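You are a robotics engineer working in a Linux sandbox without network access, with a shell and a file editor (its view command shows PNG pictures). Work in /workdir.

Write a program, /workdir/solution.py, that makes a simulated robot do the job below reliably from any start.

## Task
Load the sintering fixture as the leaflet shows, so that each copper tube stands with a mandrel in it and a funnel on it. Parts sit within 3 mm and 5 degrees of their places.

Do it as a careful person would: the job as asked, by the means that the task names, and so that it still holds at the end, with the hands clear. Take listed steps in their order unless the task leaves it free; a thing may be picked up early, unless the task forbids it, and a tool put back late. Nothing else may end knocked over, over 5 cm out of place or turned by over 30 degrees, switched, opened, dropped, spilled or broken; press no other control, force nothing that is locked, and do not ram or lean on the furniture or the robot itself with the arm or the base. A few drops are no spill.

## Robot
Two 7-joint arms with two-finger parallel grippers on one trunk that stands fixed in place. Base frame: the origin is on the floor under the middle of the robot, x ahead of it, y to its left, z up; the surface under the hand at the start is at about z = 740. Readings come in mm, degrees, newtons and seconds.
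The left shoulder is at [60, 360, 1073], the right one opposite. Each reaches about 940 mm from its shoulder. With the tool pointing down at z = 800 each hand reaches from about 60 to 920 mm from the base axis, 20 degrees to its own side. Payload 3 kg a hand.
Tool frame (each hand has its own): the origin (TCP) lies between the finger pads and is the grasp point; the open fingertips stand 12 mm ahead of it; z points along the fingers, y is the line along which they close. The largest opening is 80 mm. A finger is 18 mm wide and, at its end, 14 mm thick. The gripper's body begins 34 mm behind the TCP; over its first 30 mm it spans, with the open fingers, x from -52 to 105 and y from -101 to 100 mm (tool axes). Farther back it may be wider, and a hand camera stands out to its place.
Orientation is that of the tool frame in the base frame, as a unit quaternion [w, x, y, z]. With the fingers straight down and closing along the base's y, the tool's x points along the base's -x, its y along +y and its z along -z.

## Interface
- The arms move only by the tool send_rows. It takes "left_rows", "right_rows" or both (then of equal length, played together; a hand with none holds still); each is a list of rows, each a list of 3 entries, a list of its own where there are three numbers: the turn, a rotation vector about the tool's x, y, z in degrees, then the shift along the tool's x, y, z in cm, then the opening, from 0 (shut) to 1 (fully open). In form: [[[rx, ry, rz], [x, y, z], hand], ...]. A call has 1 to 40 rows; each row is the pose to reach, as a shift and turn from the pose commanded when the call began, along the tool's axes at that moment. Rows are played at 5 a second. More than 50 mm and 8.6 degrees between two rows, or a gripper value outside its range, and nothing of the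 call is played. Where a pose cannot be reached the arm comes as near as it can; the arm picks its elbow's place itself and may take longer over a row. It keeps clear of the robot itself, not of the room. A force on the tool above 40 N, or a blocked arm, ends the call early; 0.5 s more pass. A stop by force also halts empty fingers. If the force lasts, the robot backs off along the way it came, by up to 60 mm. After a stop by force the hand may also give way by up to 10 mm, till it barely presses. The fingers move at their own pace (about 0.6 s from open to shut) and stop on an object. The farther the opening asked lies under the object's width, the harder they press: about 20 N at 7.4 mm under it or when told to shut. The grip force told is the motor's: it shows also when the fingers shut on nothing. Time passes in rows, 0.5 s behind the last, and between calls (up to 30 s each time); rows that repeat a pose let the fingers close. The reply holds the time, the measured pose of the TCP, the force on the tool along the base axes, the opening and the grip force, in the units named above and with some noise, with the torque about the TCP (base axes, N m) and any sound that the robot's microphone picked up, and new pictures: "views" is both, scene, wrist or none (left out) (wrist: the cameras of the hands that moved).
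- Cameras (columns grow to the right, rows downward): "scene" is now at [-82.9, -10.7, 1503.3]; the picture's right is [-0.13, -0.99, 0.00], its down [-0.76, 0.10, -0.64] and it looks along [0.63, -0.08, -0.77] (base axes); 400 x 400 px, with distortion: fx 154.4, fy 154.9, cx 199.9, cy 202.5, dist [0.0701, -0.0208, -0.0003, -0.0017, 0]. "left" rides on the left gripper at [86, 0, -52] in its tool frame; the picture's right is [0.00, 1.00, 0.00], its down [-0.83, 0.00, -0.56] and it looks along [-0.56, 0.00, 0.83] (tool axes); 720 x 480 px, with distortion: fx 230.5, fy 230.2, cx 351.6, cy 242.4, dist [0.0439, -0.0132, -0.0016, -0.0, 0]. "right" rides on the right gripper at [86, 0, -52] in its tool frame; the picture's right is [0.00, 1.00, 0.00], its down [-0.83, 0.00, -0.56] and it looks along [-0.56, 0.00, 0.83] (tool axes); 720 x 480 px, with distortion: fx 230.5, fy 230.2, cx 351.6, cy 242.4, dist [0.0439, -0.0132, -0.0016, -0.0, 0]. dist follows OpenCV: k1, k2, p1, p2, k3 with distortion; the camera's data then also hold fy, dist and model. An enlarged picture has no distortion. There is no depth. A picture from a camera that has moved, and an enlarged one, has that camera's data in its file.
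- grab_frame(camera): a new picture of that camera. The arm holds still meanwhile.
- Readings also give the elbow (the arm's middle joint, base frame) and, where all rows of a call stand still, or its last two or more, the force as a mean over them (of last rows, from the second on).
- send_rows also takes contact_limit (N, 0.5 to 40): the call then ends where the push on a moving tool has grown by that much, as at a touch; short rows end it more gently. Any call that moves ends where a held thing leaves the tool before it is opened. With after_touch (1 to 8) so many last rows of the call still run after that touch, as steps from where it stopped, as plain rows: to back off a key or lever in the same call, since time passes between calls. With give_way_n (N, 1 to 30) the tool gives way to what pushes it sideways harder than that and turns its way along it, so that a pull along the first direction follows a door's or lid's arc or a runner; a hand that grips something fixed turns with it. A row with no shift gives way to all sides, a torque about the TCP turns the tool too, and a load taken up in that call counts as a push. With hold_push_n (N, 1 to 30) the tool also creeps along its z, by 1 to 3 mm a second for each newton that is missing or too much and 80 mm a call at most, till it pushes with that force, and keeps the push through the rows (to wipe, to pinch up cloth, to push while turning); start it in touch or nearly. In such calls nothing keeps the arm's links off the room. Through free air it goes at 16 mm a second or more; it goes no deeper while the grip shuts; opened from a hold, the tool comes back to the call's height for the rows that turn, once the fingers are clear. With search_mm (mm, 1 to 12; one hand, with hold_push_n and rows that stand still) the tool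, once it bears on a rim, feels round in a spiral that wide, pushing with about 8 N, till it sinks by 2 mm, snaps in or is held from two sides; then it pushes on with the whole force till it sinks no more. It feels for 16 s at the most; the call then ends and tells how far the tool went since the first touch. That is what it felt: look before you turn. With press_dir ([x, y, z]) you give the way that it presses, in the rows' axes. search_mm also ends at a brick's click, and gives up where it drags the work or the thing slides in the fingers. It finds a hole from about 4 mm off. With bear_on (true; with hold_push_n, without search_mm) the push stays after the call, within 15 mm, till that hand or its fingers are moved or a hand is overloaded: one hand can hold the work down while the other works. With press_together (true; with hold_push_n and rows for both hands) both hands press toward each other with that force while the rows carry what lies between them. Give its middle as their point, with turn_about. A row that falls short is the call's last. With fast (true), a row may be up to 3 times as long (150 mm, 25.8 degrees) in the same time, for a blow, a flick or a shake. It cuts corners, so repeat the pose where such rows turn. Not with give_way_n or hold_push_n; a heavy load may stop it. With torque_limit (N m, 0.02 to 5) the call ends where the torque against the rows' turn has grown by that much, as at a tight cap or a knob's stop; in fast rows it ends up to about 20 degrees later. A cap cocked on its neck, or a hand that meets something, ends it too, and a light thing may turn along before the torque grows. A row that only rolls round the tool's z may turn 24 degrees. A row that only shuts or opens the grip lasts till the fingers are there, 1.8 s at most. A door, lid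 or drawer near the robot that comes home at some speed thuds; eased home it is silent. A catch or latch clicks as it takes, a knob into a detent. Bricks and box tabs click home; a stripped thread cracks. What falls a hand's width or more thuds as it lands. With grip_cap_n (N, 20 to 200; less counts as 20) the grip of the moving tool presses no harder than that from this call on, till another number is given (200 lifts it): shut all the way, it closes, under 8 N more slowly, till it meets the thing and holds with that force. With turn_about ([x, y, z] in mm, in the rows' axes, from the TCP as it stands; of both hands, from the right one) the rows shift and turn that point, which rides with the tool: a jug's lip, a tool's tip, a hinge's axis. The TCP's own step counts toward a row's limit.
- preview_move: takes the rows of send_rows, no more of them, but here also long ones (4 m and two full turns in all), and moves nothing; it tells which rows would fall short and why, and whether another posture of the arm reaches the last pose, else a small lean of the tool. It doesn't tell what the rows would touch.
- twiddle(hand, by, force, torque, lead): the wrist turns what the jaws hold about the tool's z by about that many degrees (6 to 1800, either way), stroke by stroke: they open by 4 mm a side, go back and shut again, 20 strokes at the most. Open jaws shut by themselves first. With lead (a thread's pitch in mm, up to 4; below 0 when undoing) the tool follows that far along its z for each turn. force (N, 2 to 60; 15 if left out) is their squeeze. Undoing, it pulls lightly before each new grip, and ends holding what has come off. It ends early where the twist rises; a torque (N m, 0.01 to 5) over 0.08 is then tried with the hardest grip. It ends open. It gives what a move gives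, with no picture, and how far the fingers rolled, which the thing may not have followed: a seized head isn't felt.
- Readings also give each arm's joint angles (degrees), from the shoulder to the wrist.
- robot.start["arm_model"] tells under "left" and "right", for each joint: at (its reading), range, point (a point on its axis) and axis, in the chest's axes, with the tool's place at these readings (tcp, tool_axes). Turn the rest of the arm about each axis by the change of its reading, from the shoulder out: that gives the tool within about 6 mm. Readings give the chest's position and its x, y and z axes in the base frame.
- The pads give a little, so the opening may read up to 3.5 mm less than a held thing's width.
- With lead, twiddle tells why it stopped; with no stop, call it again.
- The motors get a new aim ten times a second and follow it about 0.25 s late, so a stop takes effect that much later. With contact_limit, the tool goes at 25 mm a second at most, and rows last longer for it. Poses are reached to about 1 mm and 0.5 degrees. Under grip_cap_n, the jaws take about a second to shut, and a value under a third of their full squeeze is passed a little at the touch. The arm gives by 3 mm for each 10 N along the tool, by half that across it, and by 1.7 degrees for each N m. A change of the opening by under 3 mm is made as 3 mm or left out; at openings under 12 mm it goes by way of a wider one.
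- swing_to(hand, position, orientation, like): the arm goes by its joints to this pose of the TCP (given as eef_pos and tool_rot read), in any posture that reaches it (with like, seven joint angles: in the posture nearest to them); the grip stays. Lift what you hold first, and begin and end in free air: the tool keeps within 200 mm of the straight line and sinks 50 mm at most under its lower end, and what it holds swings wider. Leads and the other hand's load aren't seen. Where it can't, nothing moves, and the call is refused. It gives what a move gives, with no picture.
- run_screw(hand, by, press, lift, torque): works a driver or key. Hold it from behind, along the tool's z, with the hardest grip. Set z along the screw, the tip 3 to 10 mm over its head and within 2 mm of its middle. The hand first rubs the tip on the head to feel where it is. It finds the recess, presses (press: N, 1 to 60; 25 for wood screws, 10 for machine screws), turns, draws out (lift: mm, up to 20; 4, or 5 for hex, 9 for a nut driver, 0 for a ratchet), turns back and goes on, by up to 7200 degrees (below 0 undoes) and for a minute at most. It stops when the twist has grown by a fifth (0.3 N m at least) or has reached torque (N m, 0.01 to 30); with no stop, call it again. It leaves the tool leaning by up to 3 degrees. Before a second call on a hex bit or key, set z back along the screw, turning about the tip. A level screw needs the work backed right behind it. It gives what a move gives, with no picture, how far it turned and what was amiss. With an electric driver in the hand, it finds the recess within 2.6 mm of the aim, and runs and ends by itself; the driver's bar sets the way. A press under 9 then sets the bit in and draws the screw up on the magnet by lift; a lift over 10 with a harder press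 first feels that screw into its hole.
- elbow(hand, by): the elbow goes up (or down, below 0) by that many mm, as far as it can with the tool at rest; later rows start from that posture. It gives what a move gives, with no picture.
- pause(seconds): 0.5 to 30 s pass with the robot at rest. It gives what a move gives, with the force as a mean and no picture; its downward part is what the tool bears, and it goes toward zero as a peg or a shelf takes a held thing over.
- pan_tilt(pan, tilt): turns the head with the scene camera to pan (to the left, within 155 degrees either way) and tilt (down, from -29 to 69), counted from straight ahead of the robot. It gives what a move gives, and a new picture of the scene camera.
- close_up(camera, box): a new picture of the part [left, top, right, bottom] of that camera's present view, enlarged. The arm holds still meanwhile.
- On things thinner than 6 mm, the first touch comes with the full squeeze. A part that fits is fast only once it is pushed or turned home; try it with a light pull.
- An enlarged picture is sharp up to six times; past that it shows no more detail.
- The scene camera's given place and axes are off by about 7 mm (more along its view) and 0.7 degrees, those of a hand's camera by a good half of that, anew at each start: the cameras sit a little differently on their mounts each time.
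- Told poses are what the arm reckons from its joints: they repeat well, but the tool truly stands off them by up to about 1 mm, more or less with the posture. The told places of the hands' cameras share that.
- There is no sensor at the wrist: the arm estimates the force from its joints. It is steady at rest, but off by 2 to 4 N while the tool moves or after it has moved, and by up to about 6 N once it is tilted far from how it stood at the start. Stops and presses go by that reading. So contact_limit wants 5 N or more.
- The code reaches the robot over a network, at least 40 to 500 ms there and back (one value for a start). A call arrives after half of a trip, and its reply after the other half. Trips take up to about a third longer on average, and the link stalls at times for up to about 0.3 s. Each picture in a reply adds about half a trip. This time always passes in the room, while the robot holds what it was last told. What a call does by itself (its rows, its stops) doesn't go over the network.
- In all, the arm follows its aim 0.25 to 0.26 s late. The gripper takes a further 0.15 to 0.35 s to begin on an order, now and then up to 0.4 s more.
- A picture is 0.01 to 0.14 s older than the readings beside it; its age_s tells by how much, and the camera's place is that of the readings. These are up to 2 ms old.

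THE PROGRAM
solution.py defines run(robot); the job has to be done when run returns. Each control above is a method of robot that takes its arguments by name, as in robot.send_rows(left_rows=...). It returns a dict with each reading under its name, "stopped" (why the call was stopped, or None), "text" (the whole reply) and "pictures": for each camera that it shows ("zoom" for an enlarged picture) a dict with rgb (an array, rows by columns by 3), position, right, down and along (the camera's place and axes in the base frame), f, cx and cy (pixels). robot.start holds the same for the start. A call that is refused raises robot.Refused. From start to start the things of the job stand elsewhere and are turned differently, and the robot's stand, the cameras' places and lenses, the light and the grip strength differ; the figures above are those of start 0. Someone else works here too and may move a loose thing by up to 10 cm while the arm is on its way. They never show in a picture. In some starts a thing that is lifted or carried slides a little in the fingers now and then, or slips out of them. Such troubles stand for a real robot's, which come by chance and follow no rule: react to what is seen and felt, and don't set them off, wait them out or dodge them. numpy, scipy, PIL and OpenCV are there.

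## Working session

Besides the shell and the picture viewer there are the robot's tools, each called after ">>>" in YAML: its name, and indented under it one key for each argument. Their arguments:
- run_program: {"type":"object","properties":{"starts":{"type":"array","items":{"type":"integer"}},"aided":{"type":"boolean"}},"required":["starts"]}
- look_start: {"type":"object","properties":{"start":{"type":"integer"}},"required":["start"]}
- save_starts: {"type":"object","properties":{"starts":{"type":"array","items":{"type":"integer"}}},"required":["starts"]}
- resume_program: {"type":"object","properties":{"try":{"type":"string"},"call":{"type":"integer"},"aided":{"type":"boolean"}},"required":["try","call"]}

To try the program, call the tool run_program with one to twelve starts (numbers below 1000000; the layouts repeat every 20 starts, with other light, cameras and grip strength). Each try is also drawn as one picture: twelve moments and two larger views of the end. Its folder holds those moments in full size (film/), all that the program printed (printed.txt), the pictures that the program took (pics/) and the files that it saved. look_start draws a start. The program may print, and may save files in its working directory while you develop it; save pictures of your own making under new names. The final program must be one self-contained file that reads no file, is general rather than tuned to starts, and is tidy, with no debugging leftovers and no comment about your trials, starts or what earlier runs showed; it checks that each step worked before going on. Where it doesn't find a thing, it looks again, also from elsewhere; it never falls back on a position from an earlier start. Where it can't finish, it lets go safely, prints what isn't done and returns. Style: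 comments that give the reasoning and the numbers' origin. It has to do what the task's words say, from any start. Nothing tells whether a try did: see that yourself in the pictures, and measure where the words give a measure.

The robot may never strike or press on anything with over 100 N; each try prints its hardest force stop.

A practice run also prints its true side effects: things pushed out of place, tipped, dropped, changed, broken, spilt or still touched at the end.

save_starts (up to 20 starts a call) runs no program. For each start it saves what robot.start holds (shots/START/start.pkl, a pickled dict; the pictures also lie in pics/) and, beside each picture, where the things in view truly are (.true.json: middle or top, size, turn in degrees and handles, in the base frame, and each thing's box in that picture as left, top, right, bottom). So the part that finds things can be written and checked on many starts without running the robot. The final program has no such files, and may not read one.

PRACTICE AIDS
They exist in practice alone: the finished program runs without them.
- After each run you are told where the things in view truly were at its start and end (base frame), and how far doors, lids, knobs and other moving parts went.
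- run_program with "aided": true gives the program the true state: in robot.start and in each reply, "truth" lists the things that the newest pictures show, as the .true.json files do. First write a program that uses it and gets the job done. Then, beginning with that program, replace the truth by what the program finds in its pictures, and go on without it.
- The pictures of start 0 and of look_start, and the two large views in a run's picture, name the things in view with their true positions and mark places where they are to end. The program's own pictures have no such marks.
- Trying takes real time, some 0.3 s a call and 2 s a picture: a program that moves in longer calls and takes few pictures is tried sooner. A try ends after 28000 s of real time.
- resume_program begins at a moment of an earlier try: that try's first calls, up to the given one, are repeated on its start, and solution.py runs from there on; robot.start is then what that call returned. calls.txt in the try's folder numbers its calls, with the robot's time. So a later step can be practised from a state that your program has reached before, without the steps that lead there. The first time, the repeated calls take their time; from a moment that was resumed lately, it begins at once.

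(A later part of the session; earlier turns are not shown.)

```bash
cd /workdir && cat src/c_survey.py src/d_arm.py | grep -v '#DEV$'
```

```text
# ------------------------------------------------------------------ finding things on the table

# Colour classes, from 0 to 1, of tones relative to the table's.

def ramp(value, low, high):
    return np.clip((value - low) / (high - low), 0, 1)


def black(tone):
    return ramp(tone[..., 0], -0.25, -0.6)


def steel(tone):
    return ramp(tone[..., 1], 0.02, 0.11) * ramp(tone[..., 1], 0.6, 0.4) * ramp(tone[..., 0], -0.8, -0.5)


def blue(tone):
    return ramp(tone[..., 1], 0.4, 0.7)


def copper(tone):
    return ramp(tone[..., 1], -0.25, -0.5)


def colourless(tone):
    return 1 - copper(tone) - blue(tone)


def table_tone(view):
    """The table fills most of the picture under the camera, so its tone is the median."""
    points = grid(np.arange(480, 760, 8.0), view.camera.p[1] * 0.5 + np.arange(-240, 240, 8.0), [TABLE])
    return np.median(sample(view.tones, view.project(points[view.sees(points)])), axis=0)


class Plan:
    """The table as seen from straight above, redrawn from wide views at a chosen height.
    What lies at that height falls on the same cells in all views; the rest smears."""

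    CELL = 2.0

    def __init__(self, views, low=(230, -620), high=(1050, 570), known=()):
        """It spans from `low` to `high`, and leaves the known clouds out."""
        self.views, self.masks = views, [view.room(known) for view in views]
        self.xs, self.ys = (np.arange(a, b, self.CELL) for a, b in zip(low, high))
        self.shape = len(self.xs), len(self.ys)

    def mean(self, z, feature):
        """A feature of the redrawn tones, averaged over the views; near ones count most."""
        points = grid(self.xs, self.ys, [z]).reshape(*self.shape, 3)
        total, weights = 0, 0.02
        for view, mask in zip(self.views, self.masks):
            layer = view.redraw(np.dstack([view.tones - view.arm.table_tone, mask]).astype(np.float32), points)
            seen = cv2.erode(layer[..., 3], np.ones((5, 5)))
            weight = (seen * (400 / np.linalg.norm(points - view.camera.p, axis=-1)) ** 3)[..., None]
            total, weights = total + feature(layer[..., :3]) * weight, weights + weight
        return (total / weights).astype(np.float32)

    def peaks(self, score, count, apart):
        """The highest cells, as (row, column), at least `apart` mm from each other."""
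        score, cells = score.copy(), []
        for _ in range(count):
            cells.append(np.unravel_index(score.argmax(), score.shape))
            cv2.circle(score, (int(cells[-1][1]), int(cells[-1][0])), int(apart / self.CELL), -9, -1)
        return cells

    def place(self, cell):
        return np.array([self.xs[cell[0]], self.ys[cell[1]], TABLE])

    def rectangles(self, size, colour, count):
        """Likely poses of a box's top face: edges all round it, and the right colour inside
        it but not beside it."""
        plain = colour(np.zeros(3))
        cosine, sine, tint = cv2.split(self.mean(
            TABLE + size[2], lambda image: np.dstack([edge_field(*slopes(image, 0.7), 0.02), colour(image) - plain])))
        a, b = size[0] / 2, size[1] / 2
        reach = int((np.hypot(a, b) + 14) / self.CELL)
        offsets = grid(*[np.arange(-reach, reach + 1) * self.CELL] * 2)
        best, yaws = np.full(self.shape, -9, np.float32), np.zeros(self.shape)

        def correlate(image, kernel):
            kernel = kernel.reshape(2 * reach + 1, -1).astype(np.float32)
            return cv2.filter2D(image, -1, kernel, borderType=cv2.BORDER_CONSTANT)

        for yaw in np.arange(0, 180, 180 / round(a / 2)):
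            u, v = abs(offsets @ turn([0, 0, yaw])[:2, :2]).T
            sides = np.exp(-((v - b) / 2.5) ** 2) * (u < a)
            ends = np.exp(-((u - a) / 2.5) ** 2) * (v < b)
            edges = 0.6 * sides / sides.sum() - 0.4 * ends / ends.sum()
            inside = (u < a - 2) & (v < b - 2)
            beside = (u < a + 12) & (v < b + 12) & ((u > a + 3) | (v > b + 3))
            score = (correlate(cosine, edges * np.cos(np.radians(2 * yaw)))
                     - correlate(sine, edges * np.sin(np.radians(2 * yaw)))
                     + 0.5 * correlate(tint, inside / inside.sum() - beside / beside.sum()))
            yaws[score > best] = yaw
            best = np.maximum(best, score)
        return [upright(self.place(cell), yaws[cell]) for cell in self.peaks(best, count, max(b, a / 4))]

    def blobs(self, heights, colour, count):
        """Places over which the colour shows at all of these heights."""
        score = np.mean([self.mean(TABLE + z, lambda image: colour(image)[..., None]) for z in heights], axis=0)
        score = cv2.GaussianBlur(score, (0, 0), 2.5)
        return [self.place(cell) for cell in self.peaks(score, count, 30) if score[cell] > 0.55]


def best_views(views, pose, count=4):
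    """The views that show a place largest."""
    around = pose.out(grid([-30, 30], [-20, 20], [20]))
    return sorted(views, key=lambda v: (-v.sees(around).sum(), -v.scale(pose.p)))[:count]


def find_leaflet(views, base):
    """The leaflet's print agrees between the views only when they are redrawn on its own
    plane, so leaning planes behind the base are tried in turn."""
    us, vs = np.arange(-480, 480, 5.0), np.arange(15, 285, 5.0)
    sheet = LEAFLET.points(grid(us, vs)).reshape(len(us), len(vs), 3)
    prints = []
    for view in views:
        fine, coarse = (cv2.GaussianBlur(view.tones[..., 0].astype(np.float32), (0, 0), blur) for blur in (1.5, 6))
        prints.append(np.tanh((fine - coarse) / 0.15) * view.room())
    guesses = []
    for yaw, behind in grid(np.arange(-122, -57, 4.0), np.arange(40, 330, 8.0)):
        plane = upright(base.p + [behind, 0, 0], yaw)
        layers = np.array([view.redraw(image, plane.out(sheet)) for view, image in zip(views, prints)])
        agreement = np.convolve((layers.sum(0) ** 2 - (layers ** 2).sum(0)).sum(1), np.ones(80), "same")
        guesses.append((agreement.max(), upright(plane.out([us[agreement.argmax()], 0, 0]), yaw)))
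    return fit_resting(views, LEAFLET, max(guesses, key=lambda g: g[0])[1], 150, 12, 3)

# ------------------------------------------------------------------ the arms

class GiveUp(Exception):
    """The job can't go on."""


class FellShort(GiveUp):
    """A joint has come to its end on the way to a pose."""


class Stance(Pose):
    """A tool pose. At yaw 0 and pitch 0 the fingers point down and the camera is on the
    robot's side; pitch leans the gripper over to the camera's side, roll to one finger's.
    Yaw isn't wrapped, so that moves turn the wrist the way its range allows."""

    def __init__(self, p, yaw, pitch=0.0, roll=0.0):
        super().__init__(p, turn([0, 0, yaw]) @ turn([0, 180 - pitch, 0]) @ turn([roll, 0, 0]))
        self.heading, self.pitch, self.roll = self.angles = np.array([yaw, pitch, roll], float)

    def at(self, p):
        return Stance(p, *self.angles)

    def moved(self, shift):
        return self.at(self.p + shift)

    def level(self, z):
        return self.at([*self.p[:2], z])

    def towards(self, other, share):
        return Stance(self.p + share * (other.p - self.p), *(self.angles + share * (other.angles - self.angles)))


class Arm:
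    """One arm with its gripper and camera. Its world is that of its camera's told places,
    which agree with each other best; the TCP's readings lie a mm or two off them."""

    def __init__(self, robot, name):
        self.robot, self.name = robot, name
        self.side = 1 if name == "left" else -1
        self.shoulder = np.array([60.0, 360.0 * self.side, 1073.0])
        self.mount, self.bias, self.table_tone = MOUNT, np.zeros(3), np.zeros(3)
        self.part = None  # what it holds
        self.failed = []  # stances in which a pick or a placing came to nothing
        self.lens = robot.start["pictures"][name]
        self.aim = told_camera(self.lens) @ MOUNT.inverse()  # the commanded pose
        self.offset = self.aim.p - robot.start[name + "_eef_pos"]
        self.first_posture = list(robot.start[name + "_joint angles"])
        self.note(robot.start)
        self.opening = min(self.gap, 80.0)
        # At rest it is clear of the other arm's work, with its camera on the fixture.
        self.rest = Stance([340, 500 * self.side, 1090], -55 * self.side, 30)
        self.ready = Stance([610, 320 * self.side, 1070], 0)
        yaw = self.unwrapped(bearing(self.aim.R[:, 1]) - 90, self.aim.p)
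        self.stance = Stance(self.aim.p, yaw, np.degrees(np.arctan2(-self.aim.R[2, 0], -self.aim.R[2, 2])))

    def note(self, reply):
        w, *xyz = reply[self.name + "_tool_rot"]
        self.tool = Pose(reply[self.name + "_eef_pos"] + self.offset, Rotation.from_quat([*xyz, w]).as_matrix())
        self.force = np.array(reply[self.name + "_wrist_force"])
        self.gap, self.squeeze = reply[self.name + "_finger_gap"], reply[self.name + "_finger_force"]
        self.wound = abs(reply[self.name + "_joint angles"][0]) > 90  # its shoulder has turned over
        if "crash" in str(reply.get("heard")):
            raise GiveUp("something was heard to break")

    def unwrapped(self, yaw, p):
        """The last joint's range (-209 to 119) is lopsided by 45 degrees about the
        direction in which the arm reaches."""
        middle = bearing(p - self.shoulder) - 45 * self.side
        return middle + wrap(yaw - middle)

    def posture(self, stance):
        """With the elbow up: how far the wrist is from the shoulder, and the angles of its
        three joints. By the arm model the upper arm is 327 mm long and the forearm 393, its
        roll axis dips 12 degrees, and the wrist lies 207 mm up the tool's axis and 88 aside."""
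        fingers, forearm = stance.R[:, 2], unit(stance.p - self.shoulder)
        for _ in range(4):
            aside = unit(forearm - (forearm @ fingers) * fingers)
            reach = stance.p - 207 * fingers - 88 * aside - self.shoulder
            span, hinge = length(reach), unit(np.cross(UP, reach))
            dip = np.degrees(np.arccos(min((span ** 2 + 393 ** 2 - 327 ** 2) / (2 * 393 * span), 1))) + 12
            forearm = turn(dip * hinge) @ unit(reach)
        bend = np.cross(forearm, fingers)
        roll = stance.heading - bearing(reach)
        roll += wrap(bearing(aside @ stance.R * [-1, -1, 0]) - roll)
        return span, bearing([bend @ hinge, fingers @ hinge]), bearing([forearm @ fingers, length(bend)]), roll

    def strain(self, stance):
        """Under 0 where the pose is comfortably in reach, over 1 where it isn't reached.
        A straight wrist is avoided: passing through it, the arm winds itself up."""
        span, twist, bend, roll = self.posture(stance)
        return max((span - 660) / 45, (260 - span) / 60, (abs(twist) - 70) / 40, (35 - bend) / 25,
                   (abs(roll + 45 * self.side) - 125) / 27)

    def play(self, poses, **options):
        rows = [[turn_of(self.aim.R.T @ pose.R).tolist(), (self.aim.into(pose.p) / 10).tolist(), self.opening / 80]
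                for pose in poses]
        reply = self.robot.send_rows(**{self.name + "_rows": rows}, **options)
        self.note(reply)
        return reply["stopped"]

    def go(self, *stances, pace=45.0, touch=None):
        """Moves through the stances on straight lines, `pace` mm a row, and tells whether
        it arrived. With `touch` it goes gently and stops at that force.

        Each call lands with a fresh error of about 0.4 mm and 0.2 degrees, so rows are
        reckoned from the commanded pose; chasing the reading would add two such errors."""
        path, last = [], self.stance.at(self.aim.p)
        askew = turn_of(last.R.T @ self.aim.R)
        for stance in stances:
            angle = length(stance.angles - last.angles) + length(askew)
            count = int(np.ceil(max(length(stance.p - last.p) / pace, angle / 8.0, 1e-6)))
            for share in np.arange(1, count + 1) / count:
                step = last.towards(stance, share)
                path.append((step, step @ Pose(R=turn((1 - share) * askew))))
            last, askew = stance, np.zeros(3)
        path.append(path[-1])  # a row at rest, so that a picture taken next is sharp and true
        for first in range(0, len(path), 40):
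            leg = path[first:first + 40]
            if self.play([pose for _, pose in leg], **({"contact_limit": touch} if touch else {})):
                # The command is now the measured pose; after a touch it stays on the line.
                self.stance, last = min([(self.stance, self.aim)] + leg, key=lambda row: row[1].apart(self.tool))
                along, shift = unit(leg[-1][1].p - self.aim.p), self.tool.p - last.p
                self.aim = Pose(last.p + (along * (shift @ along) if touch else shift), self.tool.R)
                self.stance = self.stance.at(self.aim.p)
                return False
            self.stance, self.aim = leg[-1]
        # The reckoned command is drawn to the readings: slowly within their scatter, at
        # once beyond it.
        error, twist = self.tool.p - self.aim.p, turn_of(self.aim.R.T @ self.tool.R)
        self.aim = Pose(self.aim.p + error * (0.2 + 0.8 * ramp(length(error), 1, 3)),
                        self.aim.R @ turn(twist * (0.15 + 0.85 * ramp(length(twist), 0.4, 1.2))))
        if length(error) > 12 or length(twist) > 5:
            raise FellShort("an arm can't reach a pose")
        return True

    def swing(self, stance):
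        """Rises, and goes by its joints to a stance, in the posture that it had at the start.
        That undoes a wound-up joint, and passes the upright upper arm, where a straight
        move may turn the shoulder over."""
        self.play([self.aim.moved(rise * UP) for rise in spaced(0, max(self.ready.p[2] - self.aim.p[2], 1), 25)])
        x, y, z, w = Rotation.from_matrix(stance.R).as_quat()
        self.note(self.robot.swing_to(hand=self.name, position=(stance.p - self.offset).tolist(),
                                      orientation=[w, x, y, z], like=self.first_posture))
        self.stance, self.aim = stance, self.tool

    def grip(self, opening):
        self.opening = float(np.clip(opening, 0, 80))
        self.play([self.aim] * 2)
        return self.gap

    def holds(self):
        """Whether the fingers press on something; a post that slides is caught by its pin."""
        return self.gap > 3 and self.squeeze > 5

    def look(self, points=None, most=4.0):
        """A picture: the whole frame, or enlarged (`most` times at most) round the points."""
        if points is None:
            picture = self.robot.grab_frame(camera=self.name)["pictures"][self.name]
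        else:
            frame = np.array(self.lens["rgb"].shape[1::-1], float)
            uv = np.clip(pixels(self.lens, (self.tool @ self.mount).into(points)), 0, frame)
            size = frame * min(1, max(1 / most, *(1.15 * np.ptp(uv, axis=0) / frame)))
            corner = np.clip((uv.min(0) + uv.max(0) - size) / 2, 0, frame - size)
            box = [int(v) for v in (*corner, *(corner + size))]
            picture = self.robot.close_up(camera=self.name, box=box)["pictures"]["zoom"]
        view = View(picture, self)
        self.shift_world(0.3 * (view.tool.p - self.tool.p))
        return view

    def shift_world(self, by):
        self.offset, self.aim, self.tool = self.offset + by, self.aim.moved(by), self.tool.moved(by)
```

>>> run_program:
  starts: [89,90,91,92,93,94]

```text
start 89: the program ran to its end; ended at 606 s after 331 calls; force stops 0; side effects: none; picture: runs/087_start89/film.png
truly, at the start (base frame, mm): ceramic post middle [578.0, 262.0, 792.0], turned -98.0 degrees; ceramic post middle [572.0, 218.0, 792.0], turned -98.0 degrees; guide bar middle [595.0, 44.0, 746.0], turned -78.0 degrees; swaged tube middle [732.0, 186.0, 801.0], turned -64.0 degrees; swaged tube middle [751.0, 147.0, 801.0], turned -64.0 degrees; swaged tube middle [771.0, 107.0, 801.0], turned -64.0 degrees; steel mandrel middle [617.0, -175.0, 813.0], turned -74.0 degrees; steel mandrel middle [629.0, -218.0, 813.0], turned -74.0 degrees; steel mandrel middle [642.0, -260.0, 813.0], turned -74.0 degrees; powder funnel middle [768.0, -6.0, 765.0], turned 129.0 degrees; powder funnel middle [717.0, -236.0, 765.0], turned -151.0 degrees; powder funnel middle [522.0, -352.0, 765.0], turned 157.0 degrees; mandrel stand middle [629.0, -218.0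, 755.0], turned -74.0 degrees; post stand middle [575.0, 240.0, 755.0], turned -98.0 degrees; tube stand middle [751.0, 147.0, 755.0], turned -64.0 degrees
truly, at the end (base frame, mm): ceramic post middle [710.0, 45.0, 791.0], turned 173.0 degrees; ceramic post middle [710.0, -145.0, 791.0], turned -7.0 degrees; guide bar middle [710.0, -50.0, 819.0], turned -90.0 degrees; swaged tube middle [710.0, -2.0, 803.0], turned -78.0 degrees; swaged tube middle [710.0, -50.0, 803.0], turned -48.0 degrees; swaged tube middle [710.0, -98.0, 803.0], turned -48.0 degrees; steel mandrel middle [709.0, -2.0, 823.0], turned -90.0 degrees; steel mandrel middle [709.0, -98.0, 823.0], turned -73.0 degrees; steel mandrel middle [710.0, -49.0, 823.0], turned -29.0 degrees; powder funnel middle [711.0, -50.0, 850.0], turned -36.0 degrees; powder funnel middle [710.0, -2.0, 850.0], turned -166.0 degrees; powder funnel middle [710.0, -97.0, 850.0], turned -127.0 degrees
The fixture is loaded.

start 90: the program ran to its end; ended at 561 s after 309 calls; force stops 0; side effects: none; picture: runs/087_start90/film.png
truly, at the start (base frame, mm): ceramic post middle [443.0, 333.0, 792.0], turned -79.0 degrees; ceramic post middle [451.0, 290.0, 792.0], turned -79.0 degrees; guide bar middle [500.0, -207.0, 746.0], turned -103.0 degrees; swaged tube middle [557.0, 335.0, 801.0], turned -106.0 degrees; swaged tube middle [545.0, 292.0, 801.0], turned -106.0 degrees; swaged tube middle [533.0, 250.0, 801.0], turned -106.0 degrees; steel mandrel middle [603.0, -175.0, 813.0], turned -64.0 degrees; steel mandrel middle [623.0, -214.0, 813.0], turned -64.0 degrees; steel mandrel middle [642.0, -254.0, 813.0], turned -64.0 degrees; powder funnel middle [462.0, -45.0, 765.0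], turned 177.0 degrees; powder funnel middle [404.0, -335.0, 765.0], turned 2.0 degrees; powder funnel middle [347.0, -69.0, 765.0], turned -171.0 degrees; post stand middle [447.0, 311.0, 755.0], turned -79.0 degrees; tube stand middle [545.0, 292.0, 755.0], turned -106.0 degrees; mandrel stand middle [623.0, -214.0, 755.0], turned -64.0 degrees; sintering leaflet middle [798.0, 132.0, 873.0], turned -109.0 degrees
truly, at the end (base frame, mm): ceramic post middle [560.0, 145.0, 791.0], turned -94.0 degrees; ceramic post middle [560.0, -45.0, 791.0], turned -79.0 degrees; guide bar middle [560.0, 50.0, 819.0], turned -90.0 degrees; swaged tube middle [560.0, 50.0, 803.0], turned -165.0 degrees; swaged tube middle [560.0, 2.0, 803.0], turned -121.0 degrees; swaged tube middle [560.0, 98.0, 803.0], turned -75.0 degrees; steel mandrel middle [559.0, 2.0, 823.0], turned -49.0 degrees; steel mandrel middle [560.0, 50.0, 823.0], turned -21.0 degrees; steel mandrel middle [561.0, 98.0, 824.0], turned -21.0 degrees; powder funnel middle [560.0, 2.0, 850.0], turned -153.0 degrees; powder funnel middle [561.0, 98.0, 850.0], turned -73.0 degrees; powder funnel middle [561.0, 50.0, 850.0], turned 174.0 degrees; post stand middle [447.0, 311.0, 755.0], turned -79.0 degrees; tube stand middle [545.0, 292.0, 755.0], turned -106.0 degrees
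The fixture is loaded.

start 91: the program ran to its end; ended at 606 s after 313 calls; force stops 0; side effects: none; picture: runs/087_start91/film.png
truly, at the start (base frame, mm): ceramic post middle [590.0, 266.0, 792.0], turned -116.0 degrees; ceramic post middle [571.0, 227.0, 792.0], turned -116.0 degrees; guide bar middle [492.0, 77.0, 746.0], turned 93.0 degrees; swaged tube middle [721.0, 287.0, 801.0], turned -87.0 degrees; swaged tube middle [724.0, 243.0, 801.0], turned -87.0 degrees; swaged tube middle [726.0, 199.0, 801.0], turned -87.0 degrees; steel mandrel middle [667.0, -175.0, 813.0], turned -60.0 degrees; steel mandrel middle [688.0, -213.0, 813.0], turned -60.0 degrees; steel mandrel middle [710.0, -251.0, 813.0], turned -60.0 degrees; powder funnel middle [492.0, -128.0, 765.0], turned -81.0 degrees; powder funnel middle [582.0, -274.0, 765.0], turned -177.0 degrees; powder funnel middle [568.0, -145.0, 765.0], turned 119.0 degrees; post stand middle [580.0, 247.0, 755.0], turned -116.0 degrees; mandrel stand middle [688.0, -213.0, 755.0], turned -60.0 degrees; tube stand middle [724.0, 243.0, 755.0], turned -87.0 degrees
truly, at the end (base frame, mm): ceramic post middle [660.0, -95.0, 791.0], turned -56.0 degrees; ceramic post middle [660.0, 95.0, 791.0], turned -131.0 degrees; guide bar middle [660.0, 0.0, 819.0], turned 90.0 degrees; swaged tube middle [660.0, -48.0, 803.0], turned -117.0 degrees; swaged tube middle [660.0, 0.0, 803.0], turned -74.0 degrees; swaged tube middle [660.0, 48.0, 803.0], turned -74.0 degrees; steel mandrel middle [659.0, -1.0, 823.0], turned -49.0 degrees; steel mandrel middle [660.0, -48.0, 824.0], turned -31.0 degrees; steel mandrel middle [659.0, 47.0, 824.0], turned -16.0 degrees; powder funnel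 middle [660.0, 0.0, 850.0], turned -97.0 degrees; powder funnel middle [661.0, -48.0, 850.0], turned -132.0 degrees; powder funnel middle [660.0, 47.0, 850.0], turned 90.0 degrees
The fixture is loaded.

start 92: the program ran to its end; ended at 551 s after 292 calls; force stops 0; side effects: none; picture: runs/087_start92/film.png
truly, at the start (base frame, mm): ceramic post middle [541.0, 282.0, 792.0], turned -54.0 degrees; ceramic post middle [567.0, 246.0, 792.0], turned -54.0 degrees; guide bar middle [549.0, -220.0, 746.0], turned 89.0 degrees; swaged tube middle [756.0, 304.0, 801.0], turned -87.0 degrees; swaged tube middle [758.0, 260.0, 801.0], turned -87.0 degrees; swaged tube middle [760.0, 216.0, 801.0], turned -87.0 degrees; steel mandrel middle [647.0, -181.0, 813.0], turned -87.0 degrees; steel mandrel middle [649.0, -225.0, 813.0], turned -87.0 degrees; steel mandrel middle [651.0, -269.0, 813.0], turned -87.0 degrees; powder funnel middle [728.0, -317.0, 765.0], turned 48.0 degrees; powder funnel middle [844.0, -336.0, 765.0], turned 80.0 degrees; powder funnel middle [635.0, -349.0, 765.0], turned -120.0 degrees; post stand middle [554.0, 264.0, 755.0], turned -54.0 degrees; mandrel stand middle [649.0, -225.0, 755.0], turned -87.0 degrees; tube stand middle [758.0, 260.0, 755.0], turned -87.0 degrees
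truly, at the end (base frame, mm): ceramic post middle [710.0, 95.0, 791.0], turned -98.0 degrees; ceramic post middle [710.0, -95.0, 791.0], turned -55.0 degrees; guide bar middle [710.0, 0.0, 819.0], turned 90.0 degrees; swaged tube middle [710.0, 48.0, 803.0], turned -87.0 degrees; swaged tube middle [710.0, -48.0, 803.0], turned -74.0 degrees; swaged tube middle [710.0, 0.0, 803.0], turned -104.0 degrees; steel mandrel middle [710.0, 0.0, 823.0], turned -71.0 degrees; steel mandrel middle [710.0, 47.0, 823.0], turned -161.0 degrees; steel mandrel middle [710.0, -48.0, 823.0], turned -86.0 degrees; powder funnel middle [710.0, 48.0, 850.0], turned 18.0 degrees; powder funnel middle [711.0, -48.0, 850.0], turned 140.0 degrees; powder funnel middle [710.0, -1.0, 850.0], turned -60.0 degrees
The fixture is loaded.

start 93: the program ran to its end; ended at 677 s after 384 calls; force stops 0; side effects: none; picture: runs/087_start93/film.png
truly, at the start (base frame, mm): ceramic post middle [558.0, 246.0, 792.0], turned -113.0 degrees; ceramic post middle [541.0, 206.0, 792.0], turned -113.0 degrees; guide bar middle [571.0, 13.0, 746.0], turned -146.0 degrees; swaged tube middle [731.0, 223.0, 801.0], turned -74.0 degrees; swaged tube middle [743.0, 180.0, 801.0], turned -74.0 degrees; swaged tube middle [755.0, 138.0, 801.0], turned -74.0 degrees; steel mandrel middle [735.0, -299.0, 813.0], turned -108.0 degrees; steel mandrel middle [722.0, -341.0, 813.0], turned -108.0 degrees; steel mandrel middle [708.0, -383.0, 813.0], turned -108.0 degrees; powder funnel middle [763.0, -41.0, 765.0], turned -88.0 degrees; powder funnel middle [599.0, -140.0, 765.0], turned -83.0 degrees; powder funnel middle [509.0, -406.0, 765.0], turned -91.0 degrees; post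 stand middle [549.0, 226.0, 755.0], turned -113.0 degrees; tube stand middle [743.0, 180.0, 755.0], turned -74.0 degrees; mandrel stand middle [722.0, -341.0, 755.0], turned -108.0 degrees
truly, at the end (base frame, mm): ceramic post middle [710.0, -145.0, 791.0], turned -53.0 degrees; ceramic post middle [710.0, 45.0, 791.0], turned -143.0 degrees; guide bar middle [710.0, -50.0, 819.0], turned -90.0 degrees; swaged tube middle [710.0, -2.0, 803.0], turned -90.0 degrees; swaged tube middle [710.0, -98.0, 803.0], turned -29.0 degrees; swaged tube middle [710.0, -50.0, 803.0], turned -106.0 degrees; steel mandrel middle [710.0, -2.0, 823.0], turned -109.0 degrees; steel mandrel middle [710.0, -50.0, 824.0], turned -109.0 degrees; steel mandrel middle [709.0, -98.0, 823.0], turned -92.0 degrees; powder funnel middle [710.0, -2.0, 850.0], turned 60.0 degrees; powder funnel middle [710.0, -98.0, 850.0], turned -53.0 degrees; powder funnel middle [711.0, -50.0, 850.0], turned 14.0 degrees
The fixture is loaded.

start 94: the program ran to its end; ended at 505 s after 292 calls; force stops 0; side effects: none; picture: runs/087_start94/film.png
truly, at the start (base frame, mm): ceramic post middle [484.0, 186.0, 792.0], turned -124.0 degrees; ceramic post middle [459.0, 149.0, 792.0], turned -124.0 degrees; guide bar middle [469.0, -48.0, 746.0], turned 130.0 degrees; swaged tube middle [600.0, 225.0, 801.0], turned -81.0 degrees; swaged tube middle [607.0, 182.0, 801.0], turned -81.0 degrees; swaged tube middle [613.0, 138.0, 801.0], turned -81.0 degrees; steel mandrel middle [693.0, -148.0, 813.0], turned -102.0 degrees; steel mandrel middle [684.0, -191.0, 813.0], turned -102.0 degrees; steel mandrel middle [675.0, -234.0, 813.0], turned -102.0 degrees; powder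 funnel middle [584.0, -336.0, 765.0], turned -97.0 degrees; powder funnel middle [491.0, -376.0, 765.0], turned 13.0 degrees; powder funnel middle [498.0, -445.0, 765.0], turned -64.0 degrees; post stand middle [471.0, 168.0, 755.0], turned -124.0 degrees; tube stand middle [607.0, 182.0, 755.0], turned -81.0 degrees; mandrel stand middle [684.0, -191.0, 755.0], turned -102.0 degrees
truly, at the end (base frame, mm): ceramic post middle [610.0, -145.0, 791.0], turned -169.0 degrees; ceramic post middle [610.0, 45.0, 791.0], turned -124.0 degrees; guide bar middle [610.0, -49.0, 819.0], turned 90.0 degrees; swaged tube middle [610.0, -98.0, 803.0], turned -97.0 degrees; swaged tube middle [610.0, -50.0, 803.0], turned -82.0 degrees; swaged tube middle [610.0, -2.0, 803.0], turned -82.0 degrees; steel mandrel middle [611.0, -98.0, 823.0], turned -101.0 degrees; steel mandrel middle [610.0, -3.0, 824.0], turned -101.0 degrees; steel mandrel middle [610.0, -51.0, 824.0], turned -89.0 degrees; powder funnel middle [611.0, -98.0, 850.0], turned -38.0 degrees; powder funnel middle [611.0, -3.0, 850.0], turned 73.0 degrees; powder funnel middle [611.0, -51.0, 850.0], turned 26.0 degrees
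The fixture is loaded.
```

View /workdir/runs/087_start93/film.png

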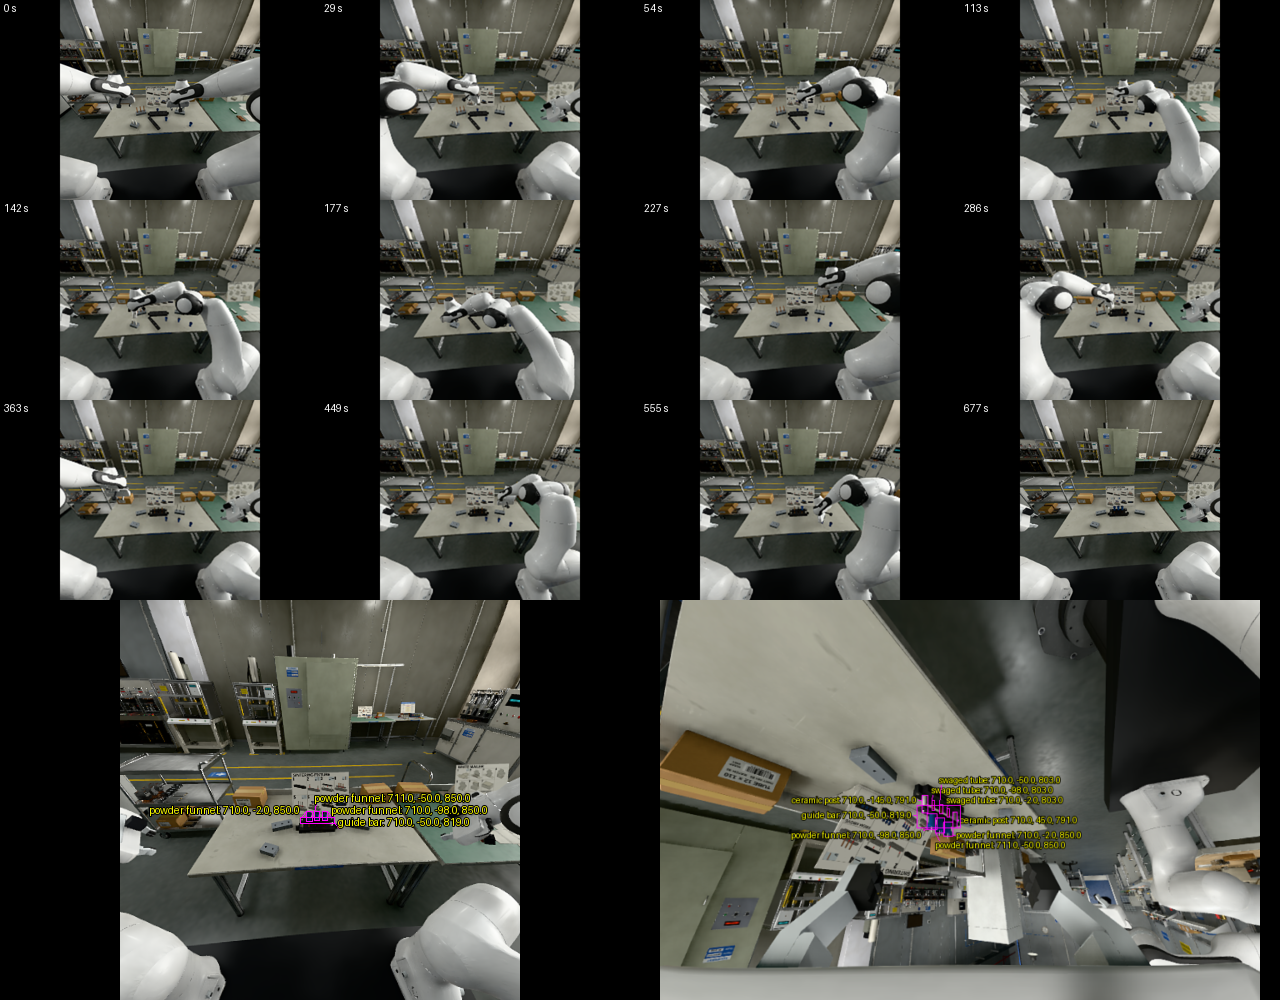

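>>> run_program:
  starts: [95,96,97,98,99,100]

```text
start 95: the program ran to its end; ended at 1046 s after 453 calls; force stops 0; side effects: none; picture: runs/088_start95/film.png
truly, at the start (base frame, mm): ceramic post middle [584.0, 253.0, 792.0], turned -98.0 degrees; ceramic post middle [578.0, 209.0, 792.0], turned -98.0 degrees; guide bar middle [626.0, -30.0, 746.0], turned 53.0 degrees; swaged tube middle [761.0, 227.0, 801.0], turned -98.0 degrees; swaged tube middle [755.0, 183.0, 801.0], turned -98.0 degrees; swaged tube middle [748.0, 139.0, 801.0], turned -98.0 degrees; steel mandrel middle [748.0, -259.0, 813.0], turned -88.0 degrees; steel mandrel middle [749.0, -303.0, 813.0], turned -88.0 degrees; steel mandrel middle [751.0, -347.0, 813.0], turned -88.0 degrees; powder funnel middle [876.0, -338.0, 765.0], turned 68.0 degrees; powder funnel middle [660.0, -177.0, 765.0], turned -139.0 degrees; powder funnel middle [556.0, -330.0, 765.0], turned -61.0 degrees; post stand middle [581.0, 231.0, 755.0], turned -98.0 degrees; tube stand middle [755.0, 183.0, 755.0], turned -98.0 degrees; sintering leaflet middle [930.0, -19.0, 873.0], turned -89.0 degrees
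truly, at the end (base frame, mm): ceramic post middle [760.0, 45.0, 791.0], turned -9.0 degrees; ceramic post middle [760.0, -145.0, 791.0], turned -158.0 degrees; guide bar middle [760.0, -50.0, 819.0], turned 90.0 degrees; swaged tube middle [760.0, -98.0, 803.0], turned -53.0 degrees; swaged tube middle [760.0, -51.0, 803.0], turned -9.0 degrees; swaged tube middle [760.0, -2.0, 803.0], turned -42.0 degrees; steel mandrel middle [761.0, -50.0, 823.0], turned -136.0 degrees; steel mandrel middle [759.0, -98.0, 823.0], turned -106.0 degrees; steel mandrel middle [761.0, -2.0, 823.0], turned -116.0 degrees; powder funnel middle [927.0, -270.0, 755.0], turned -18.0 degrees; powder funnel middle [760.0, -2.0, 850.0], turned 116.0 degrees; powder funnel middle [760.0, -50.0, 850.0], turned -166.0 degrees
Not finished: no further funnel is to be found in reach. Not put in: 1 x funnel.

start 96: the program ran to its end; ended at 632 s after 331 calls; force stops 0; side effects: none; picture: runs/088_start96/film.png
truly, at the start (base frame, mm): ceramic post middle [540.0, 385.0, 792.0], turned -72.0 degrees; ceramic post middle [554.0, 344.0, 792.0], turned -72.0 degrees; guide bar middle [507.0, 159.0, 746.0], turned -141.0 degrees; swaged tube middle [734.0, 350.0, 801.0], turned -115.0 degrees; swaged tube middle [716.0, 310.0, 801.0], turned -115.0 degrees; swaged tube middle [697.0, 270.0, 801.0], turned -115.0 degrees; steel mandrel middle [594.0, -102.0, 813.0], turned -59.0 degrees; steel mandrel middle [617.0, -140.0, 813.0], turned -59.0 degrees; steel mandrel middle [640.0, -177.0, 813.0], turned -59.0 degrees; powder funnel middle [733.0, -17.0, 765.0], turned 0.0 degrees; powder funnel middle [504.0, -354.0, 765.0], turned 39.0 degrees; powder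 funnel middle [772.0, -161.0, 765.0], turned 129.0 degrees; mandrel stand middle [617.0, -140.0, 755.0], turned -59.0 degrees; post stand middle [547.0, 365.0, 755.0], turned -72.0 degrees; tube stand middle [716.0, 310.0, 755.0], turned -115.0 degrees; sintering leaflet middle [930.0, 121.0, 873.0], turned -95.0 degrees
truly, at the end (base frame, mm): ceramic post middle [660.0, 145.0, 791.0], turned -87.0 degrees; ceramic post middle [660.0, -45.0, 791.0], turned -147.0 degrees; guide bar middle [660.0, 50.0, 819.0], turned -90.0 degrees; swaged tube middle [660.0, 50.0, 803.0], turned -159.0 degrees; swaged tube middle [660.0, 98.0, 803.0], turned -159.0 degrees; swaged tube middle [660.0, 3.0, 803.0], turned -131.0 degrees; steel mandrel middle [660.0, 97.0, 823.0], turned -41.0 degrees; steel mandrel middle [661.0, 2.0, 824.0], turned -46.0 degrees; steel mandrel middle [660.0, 50.0, 823.0], turned -13.0 degrees; powder funnel middle [660.0, 97.0, 850.0], turned -135.0 degrees; powder funnel middle [661.0, 3.0, 850.0], turned 114.0 degrees; powder funnel middle [660.0, 50.0, 850.0], turned 173.0 degrees; post stand middle [547.0, 365.0, 755.0], turned -72.0 degrees
The fixture is loaded.

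start 97: the program ran to its end; ended at 579 s after 329 calls; force stops 0; side effects: none; picture: runs/088_start97/film.png
truly, at the start (base frame, mm): ceramic post middle [616.0, 247.0, 792.0], turned -95.0 degrees; ceramic post middle [612.0, 204.0, 792.0], turned -95.0 degrees; guide bar middle [574.0, 41.0, 746.0], turned -116.0 degrees; swaged tube middle [723.0, 243.0, 801.0], turned -60.0 degrees; swaged tube middle [745.0, 204.0, 801.0], turned -60.0 degrees; swaged tube middle [767.0, 166.0, 801.0], turned -60.0 degrees; steel mandrel middle [681.0, -253.0, 813.0], turned -80.0 degrees; steel mandrel middle [689.0, -296.0, 813.0], turned -80.0 degrees; steel mandrel middle [697.0, -339.0, 813.0], turned -80.0 degrees; powder funnel middle [511.0, -118.0, 765.0], turned 160.0 degrees; powder funnel middle [530.0, -371.0, 765.0], turned 33.0 degrees; powder funnel middle [581.0, -111.0, 765.0], turned -21.0 degrees; post stand middle [614.0, 226.0, 755.0], turned -95.0 degrees; mandrel stand middle [689.0, -296.0, 755.0], turned -80.0 degrees; tube stand middle [745.0, 204.0, 755.0], turned -60.0 degrees
truly, at the end (base frame, mm): ceramic post middle [710.0, 95.0, 791.0], turned -65.0 degrees; ceramic post middle [710.0, -95.0, 791.0], turned -50.0 degrees; guide bar middle [710.0, 0.0, 819.0], turned -90.0 degrees; swaged tube middle [710.0, 0.0, 803.0], turned -75.0 degrees; swaged tube middle [710.0, -48.0, 803.0], turned -45.0 degrees; swaged tube middle [710.0, 48.0, 803.0], turned -60.0 degrees; steel mandrel middle [711.0, -1.0, 824.0], turned -71.0 degrees; steel mandrel middle [710.0, 47.0, 823.0], turned -139.0 degrees; steel mandrel middle [710.0, -49.0, 823.0], turned -64.0 degrees; powder funnel middle [711.0, -1.0,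 850.0], turned 145.0 degrees; powder funnel middle [710.0, 48.0, 850.0], turned -74.0 degrees; powder funnel middle [711.0, -48.0, 850.0], turned -6.0 degrees
The fixture is loaded.

start 98: the program ran to its end; ended at 625 s after 324 calls; force stops 0; side effects: none; picture: runs/088_start98/film.png
truly, at the start (base frame, mm): ceramic post middle [635.0, 301.0, 792.0], turned -93.0 degrees; ceramic post middle [633.0, 258.0, 792.0], turned -93.0 degrees; guide bar middle [542.0, 117.0, 746.0], turned -37.0 degrees; swaged tube middle [748.0, 296.0, 801.0], turned -75.0 degrees; swaged tube middle [760.0, 253.0, 801.0], turned -75.0 degrees; swaged tube middle [771.0, 211.0, 801.0], turned -75.0 degrees; steel mandrel middle [631.0, -246.0, 813.0], turned -75.0 degrees; steel mandrel middle [643.0, -289.0, 813.0], turned -75.0 degrees; steel mandrel middle [654.0, -331.0, 813.0], turned -75.0 degrees; powder funnel middle [624.0, -175.0, 765.0], turned 28.0 degrees; powder funnel middle [600.0, -94.0, 765.0], turned 69.0 degrees; powder funnel middle [532.0, -126.0, 765.0], turned -156.0 degrees; post stand middle [634.0, 280.0, 755.0], turned -93.0 degrees; mandrel stand middle [643.0, -289.0, 755.0], turned -75.0 degrees; tube stand middle [760.0, 253.0, 755.0], turned -75.0 degrees; sintering leaflet middle [969.0, 18.0, 873.0], turned -99.0 degrees
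truly, at the end (base frame, mm): ceramic post middle [710.0, -145.0, 791.0], turned -18.0 degrees; ceramic post middle [710.0, 45.0, 791.0], turned -94.0 degrees; guide bar middle [710.0, -50.0, 819.0], turned -90.0 degrees; swaged tube middle [710.0, -50.0, 803.0], turned -60.0 degrees; swaged tube middle [710.0, -98.0, 803.0], turned -30.0 degrees; swaged tube middle [710.0, -2.0, 803.0], turned -90.0 degrees; steel mandrel middle [711.0, -98.0, 823.0], turned -75.0 degrees; steel mandrel middle [708.0, -51.0, 823.0], turned -30.0 degrees; steel mandrel middle [710.0, -2.0, 823.0], turned -15.0 degrees; powder funnel middle [709.0, -50.0, 850.0], turned 28.0 degrees; powder funnel middle [710.0, -98.0, 850.0], turned 86.0 degrees; powder funnel middle [710.0, -2.0, 850.0], turned -168.0 degrees
The fixture is loaded.

start 99: the program ran to its end; ended at 532 s after 302 calls; force stops 0; side effects: none; picture: runs/088_start99/film.png
truly, at the start (base frame, mm): ceramic post middle [608.0, 300.0, 792.0], turned -89.0 degrees; ceramic post middle [609.0, 256.0, 792.0], turned -89.0 degrees; guide bar middle [504.0, -223.0, 746.0], turned -96.0 degrees; swaged tube middle [745.0, 307.0, 801.0], turned -59.0 degrees; swaged tube middle [767.0, 269.0, 801.0], turned -59.0 degrees; swaged tube middle [790.0, 231.0, 801.0], turned -59.0 degrees; steel mandrel middle [743.0, -235.0, 813.0], turned -127.0 degrees; steel mandrel middle [717.0, -270.0, 813.0], turned -127.0 degrees; steel mandrel middle [690.0, -305.0, 813.0], turned -127.0 degrees; powder funnel middle [599.0, 2.0, 765.0], turned 158.0 degrees; powder funnel middle [527.0, 85.0, 765.0], turned -171.0 degrees; powder funnel middle [610.0, -162.0, 765.0], turned -141.0 degrees; post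 stand middle [609.0, 278.0, 755.0], turned -89.0 degrees; mandrel stand middle [717.0, -270.0, 755.0], turned -127.0 degrees; tube stand middle [767.0, 269.0, 755.0], turned -59.0 degrees
truly, at the end (base frame, mm): ceramic post middle [710.0, -95.0, 791.0], turned -14.0 degrees; ceramic post middle [710.0, 95.0, 791.0], turned -90.0 degrees; guide bar middle [710.0, 0.0, 819.0], turned -90.0 degrees; swaged tube middle [710.0, 0.0, 803.0], turned -88.0 degrees; swaged tube middle [710.0, -48.0, 803.0], turned -45.0 degrees; swaged tube middle [710.0, 48.0, 803.0], turned -59.0 degrees; steel mandrel middle [710.0, 48.0, 823.0], turned -172.0 degrees; steel mandrel middle [709.0, 0.0, 823.0], turned -114.0 degrees; steel mandrel middle [710.0, -48.0, 823.0], turned -110.0 degrees; powder funnel middle [710.0, 48.0, 850.0], turned 128.0 degrees; powder funnel middle [710.0, 0.0, 850.0], turned -171.0 degrees; powder funnel middle [710.0, -49.0, 850.0], turned -96.0 degrees
The fixture is loaded.

start 100: the program ran to its end; ended at 691 s after 324 calls; force stops 0; side effects: none; picture: runs/088_start100/film.png
truly, at the start (base frame, mm): ceramic post middle [459.0, 247.0, 792.0], turned -61.0 degrees; ceramic post middle [481.0, 209.0, 792.0], turned -61.0 degrees; guide bar middle [446.0, 21.0, 746.0], turned -93.0 degrees; swaged tube middle [581.0, 294.0, 801.0], turned -90.0 degrees; swaged tube middle [582.0, 250.0, 801.0], turned -90.0 degrees; swaged tube middle [582.0, 206.0, 801.0], turned -90.0 degrees; steel mandrel middle [487.0, -218.0, 813.0], turned -83.0 degrees; steel mandrel middle [493.0, -261.0, 813.0], turned -83.0 degrees; steel mandrel middle [498.0, -305.0, 813.0], turned -83.0 degrees; powder funnel middle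 [385.0, -179.0, 765.0], turned 0.0 degrees; powder funnel middle [551.0, -445.0, 765.0], turned 131.0 degrees; powder funnel middle [383.0, -349.0, 765.0], turned 141.0 degrees; post stand middle [470.0, 228.0, 755.0], turned -61.0 degrees; tube stand middle [582.0, 250.0, 755.0], turned -90.0 degrees; mandrel stand middle [493.0, -261.0, 755.0], turned -83.0 degrees; sintering leaflet middle [817.0, -32.0, 873.0], turned -108.0 degrees
truly, at the end (base frame, mm): ceramic post middle [610.0, -145.0, 791.0], turned -121.0 degrees; ceramic post middle [610.0, 45.0, 791.0], turned -77.0 degrees; guide bar middle [610.0, -50.0, 819.0], turned -90.0 degrees; swaged tube middle [610.0, -98.0, 803.0], turned -120.0 degrees; swaged tube middle [610.0, -50.0, 803.0], turned -90.0 degrees; swaged tube middle [610.0, -2.0, 803.0], turned -90.0 degrees; steel mandrel middle [609.0, -3.0, 824.0], turned -69.0 degrees; steel mandrel middle [610.0, -98.0, 824.0], turned -96.0 degrees; steel mandrel middle [611.0, -50.0, 823.0], turned -50.0 degrees; powder funnel middle [610.0, -3.0, 850.0], turned 15.0 degrees; powder funnel middle [611.0, -50.0, 850.0], turned -159.0 degrees; powder funnel middle [610.0, -97.0, 850.0], turned 141.0 degrees; mandrel stand middle [493.0, -261.0, 755.0], turned -83.0 degrees; post stand middle [470.0, 228.0, 755.0], turned -61.0 degrees
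The fixture is loaded.
```

```bash
cd /workdir && cp solution.py final_v1.py && ls runs/088_start95 && ls runs/088_start95/pics | tail -5 && sed -n '285,460p' runs/088_start95/calls.txt | cut -c1-150 | head -120
```

```text
calls.txt
film
film.png
pics
printed.txt
solution.py
492_right.png
499_left.json
499_left.png
501_left.json
501_left.png
285 606.8 s send_rows
286 612.1 s send_rows
287 612.5 s close_up
288 614.7 s send_rows
289 615.1 s close_up
290 615.7 s close_up
291 618.6 s send_rows
292 626.1 s send_rows
293 627.8 s send_rows
294 629.5 s send_rows
295 629.9 s close_up
296 633.7 s send_rows
297 634.2 s grab_frame
298 636.1 s send_rows
299 636.6 s close_up
300 638.3 s send_rows
301 640.6 s send_rows
302 641.0 s close_up
303 643.5 s send_rows
304 645.4 s send_rows
305 647.8 s send_rows
306 649.5 s send_rows
307 650.8 s send_rows
308 654.1 s send_rows
309 654.5 s grab_frame
310 657.1 s send_rows
311 657.5 s grab_frame
312 660.1 s send_rows
313 660.5 s grab_frame
314 678.2 s send_rows
315 678.6 s grab_frame
316 681.2 s send_rows
317 681.6 s grab_frame
318 684.2 s send_rows
319 684.5 s grab_frame
320 702.0 s send_rows
321 702.4 s grab_frame
322 705.0 s send_rows
323 705.4 s grab_frame
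324 708.0 s send_rows
325 708.5 s grab_frame
326 726.4 s send_rows
327 726.7 s grab_frame
328 729.3 s send_rows
329 729.7 s grab_frame
330 732.3 s send_rows
331 732.7 s grab_frame
332 750.6 s send_rows
333 751.0 s grab_frame
334 753.5 s send_rows
335 753.9 s grab_frame
336 756.6 s send_rows
337 757.0 s grab_frame
338 766.1 s send_rows
339 766.5 s grab_frame
340 769.5 s send_rows
341 769.9 s grab_frame
342 772.5 s send_rows
343 773.0 s grab_frame
344 776.0 s send_rows
345 776.4 s grab_frame
346 787.6 s send_rows
347 788.1 s grab_frame
348 791.0 s send_rows
349 791.4 s grab_frame
350 795.2 s send_rows
351 795.6 s grab_frame
352 799.0 s send_rows
353 799.4 s grab_frame
354 802.6 s send_rows
355 804.3 s send_rows
356 807.7 s swing_to
357 809.1 s send_rows
358 812.3 s swing_to
359 814.6 s send_rows
360 815.0 s grab_frame
361 818.1 s send_rows
362 818.5 s grab_frame
363 826.3 s send_rows
364 827.6 s send_rows
365 830.7 s swing_to
366 832.0 s send_rows
367 835.4 s swing_to
368 838.1 s send_rows
369 838.5 s grab_frame
370 841.5 s send_rows
371 841.9 s grab_frame
372 845.4 s send_rows
373 845.8 s grab_frame
374 849.1 s send_rows
375 849.5 s grab_frame
376 853.3 s send_rows
377 853.7 s grab_frame
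378 856.2 s send_rows
379 856.7 s grab_frame
380 860.2 s send_rows
381 861.5 s send_rows
382 864.9 s swing_to
383 866.3 s send_rows
384 869.5 s swing_to
385 872.2 s send_rows
386 872.7 s grab_frame
387 875.6 s send_rows
388 876.1 s grab_frame
389 895.8 s send_rows
390 897.1 s send_rows
391 900.2 s swing_to
392 901.5 s send_rows
393 904.9 s swing_to
394 907.8 s send_rows
395 908.2 s grab_frame
396 910.8 s send_rows
397 911.2 s grab_frame
398 913.8 s send_rows
399 914.2 s grab_frame
400 923.6 s send_rows
401 924.0 s grab_frame
402 927.0 s send_rows
403 927.4 s grab_frame
404 930.0 s send_rows
```

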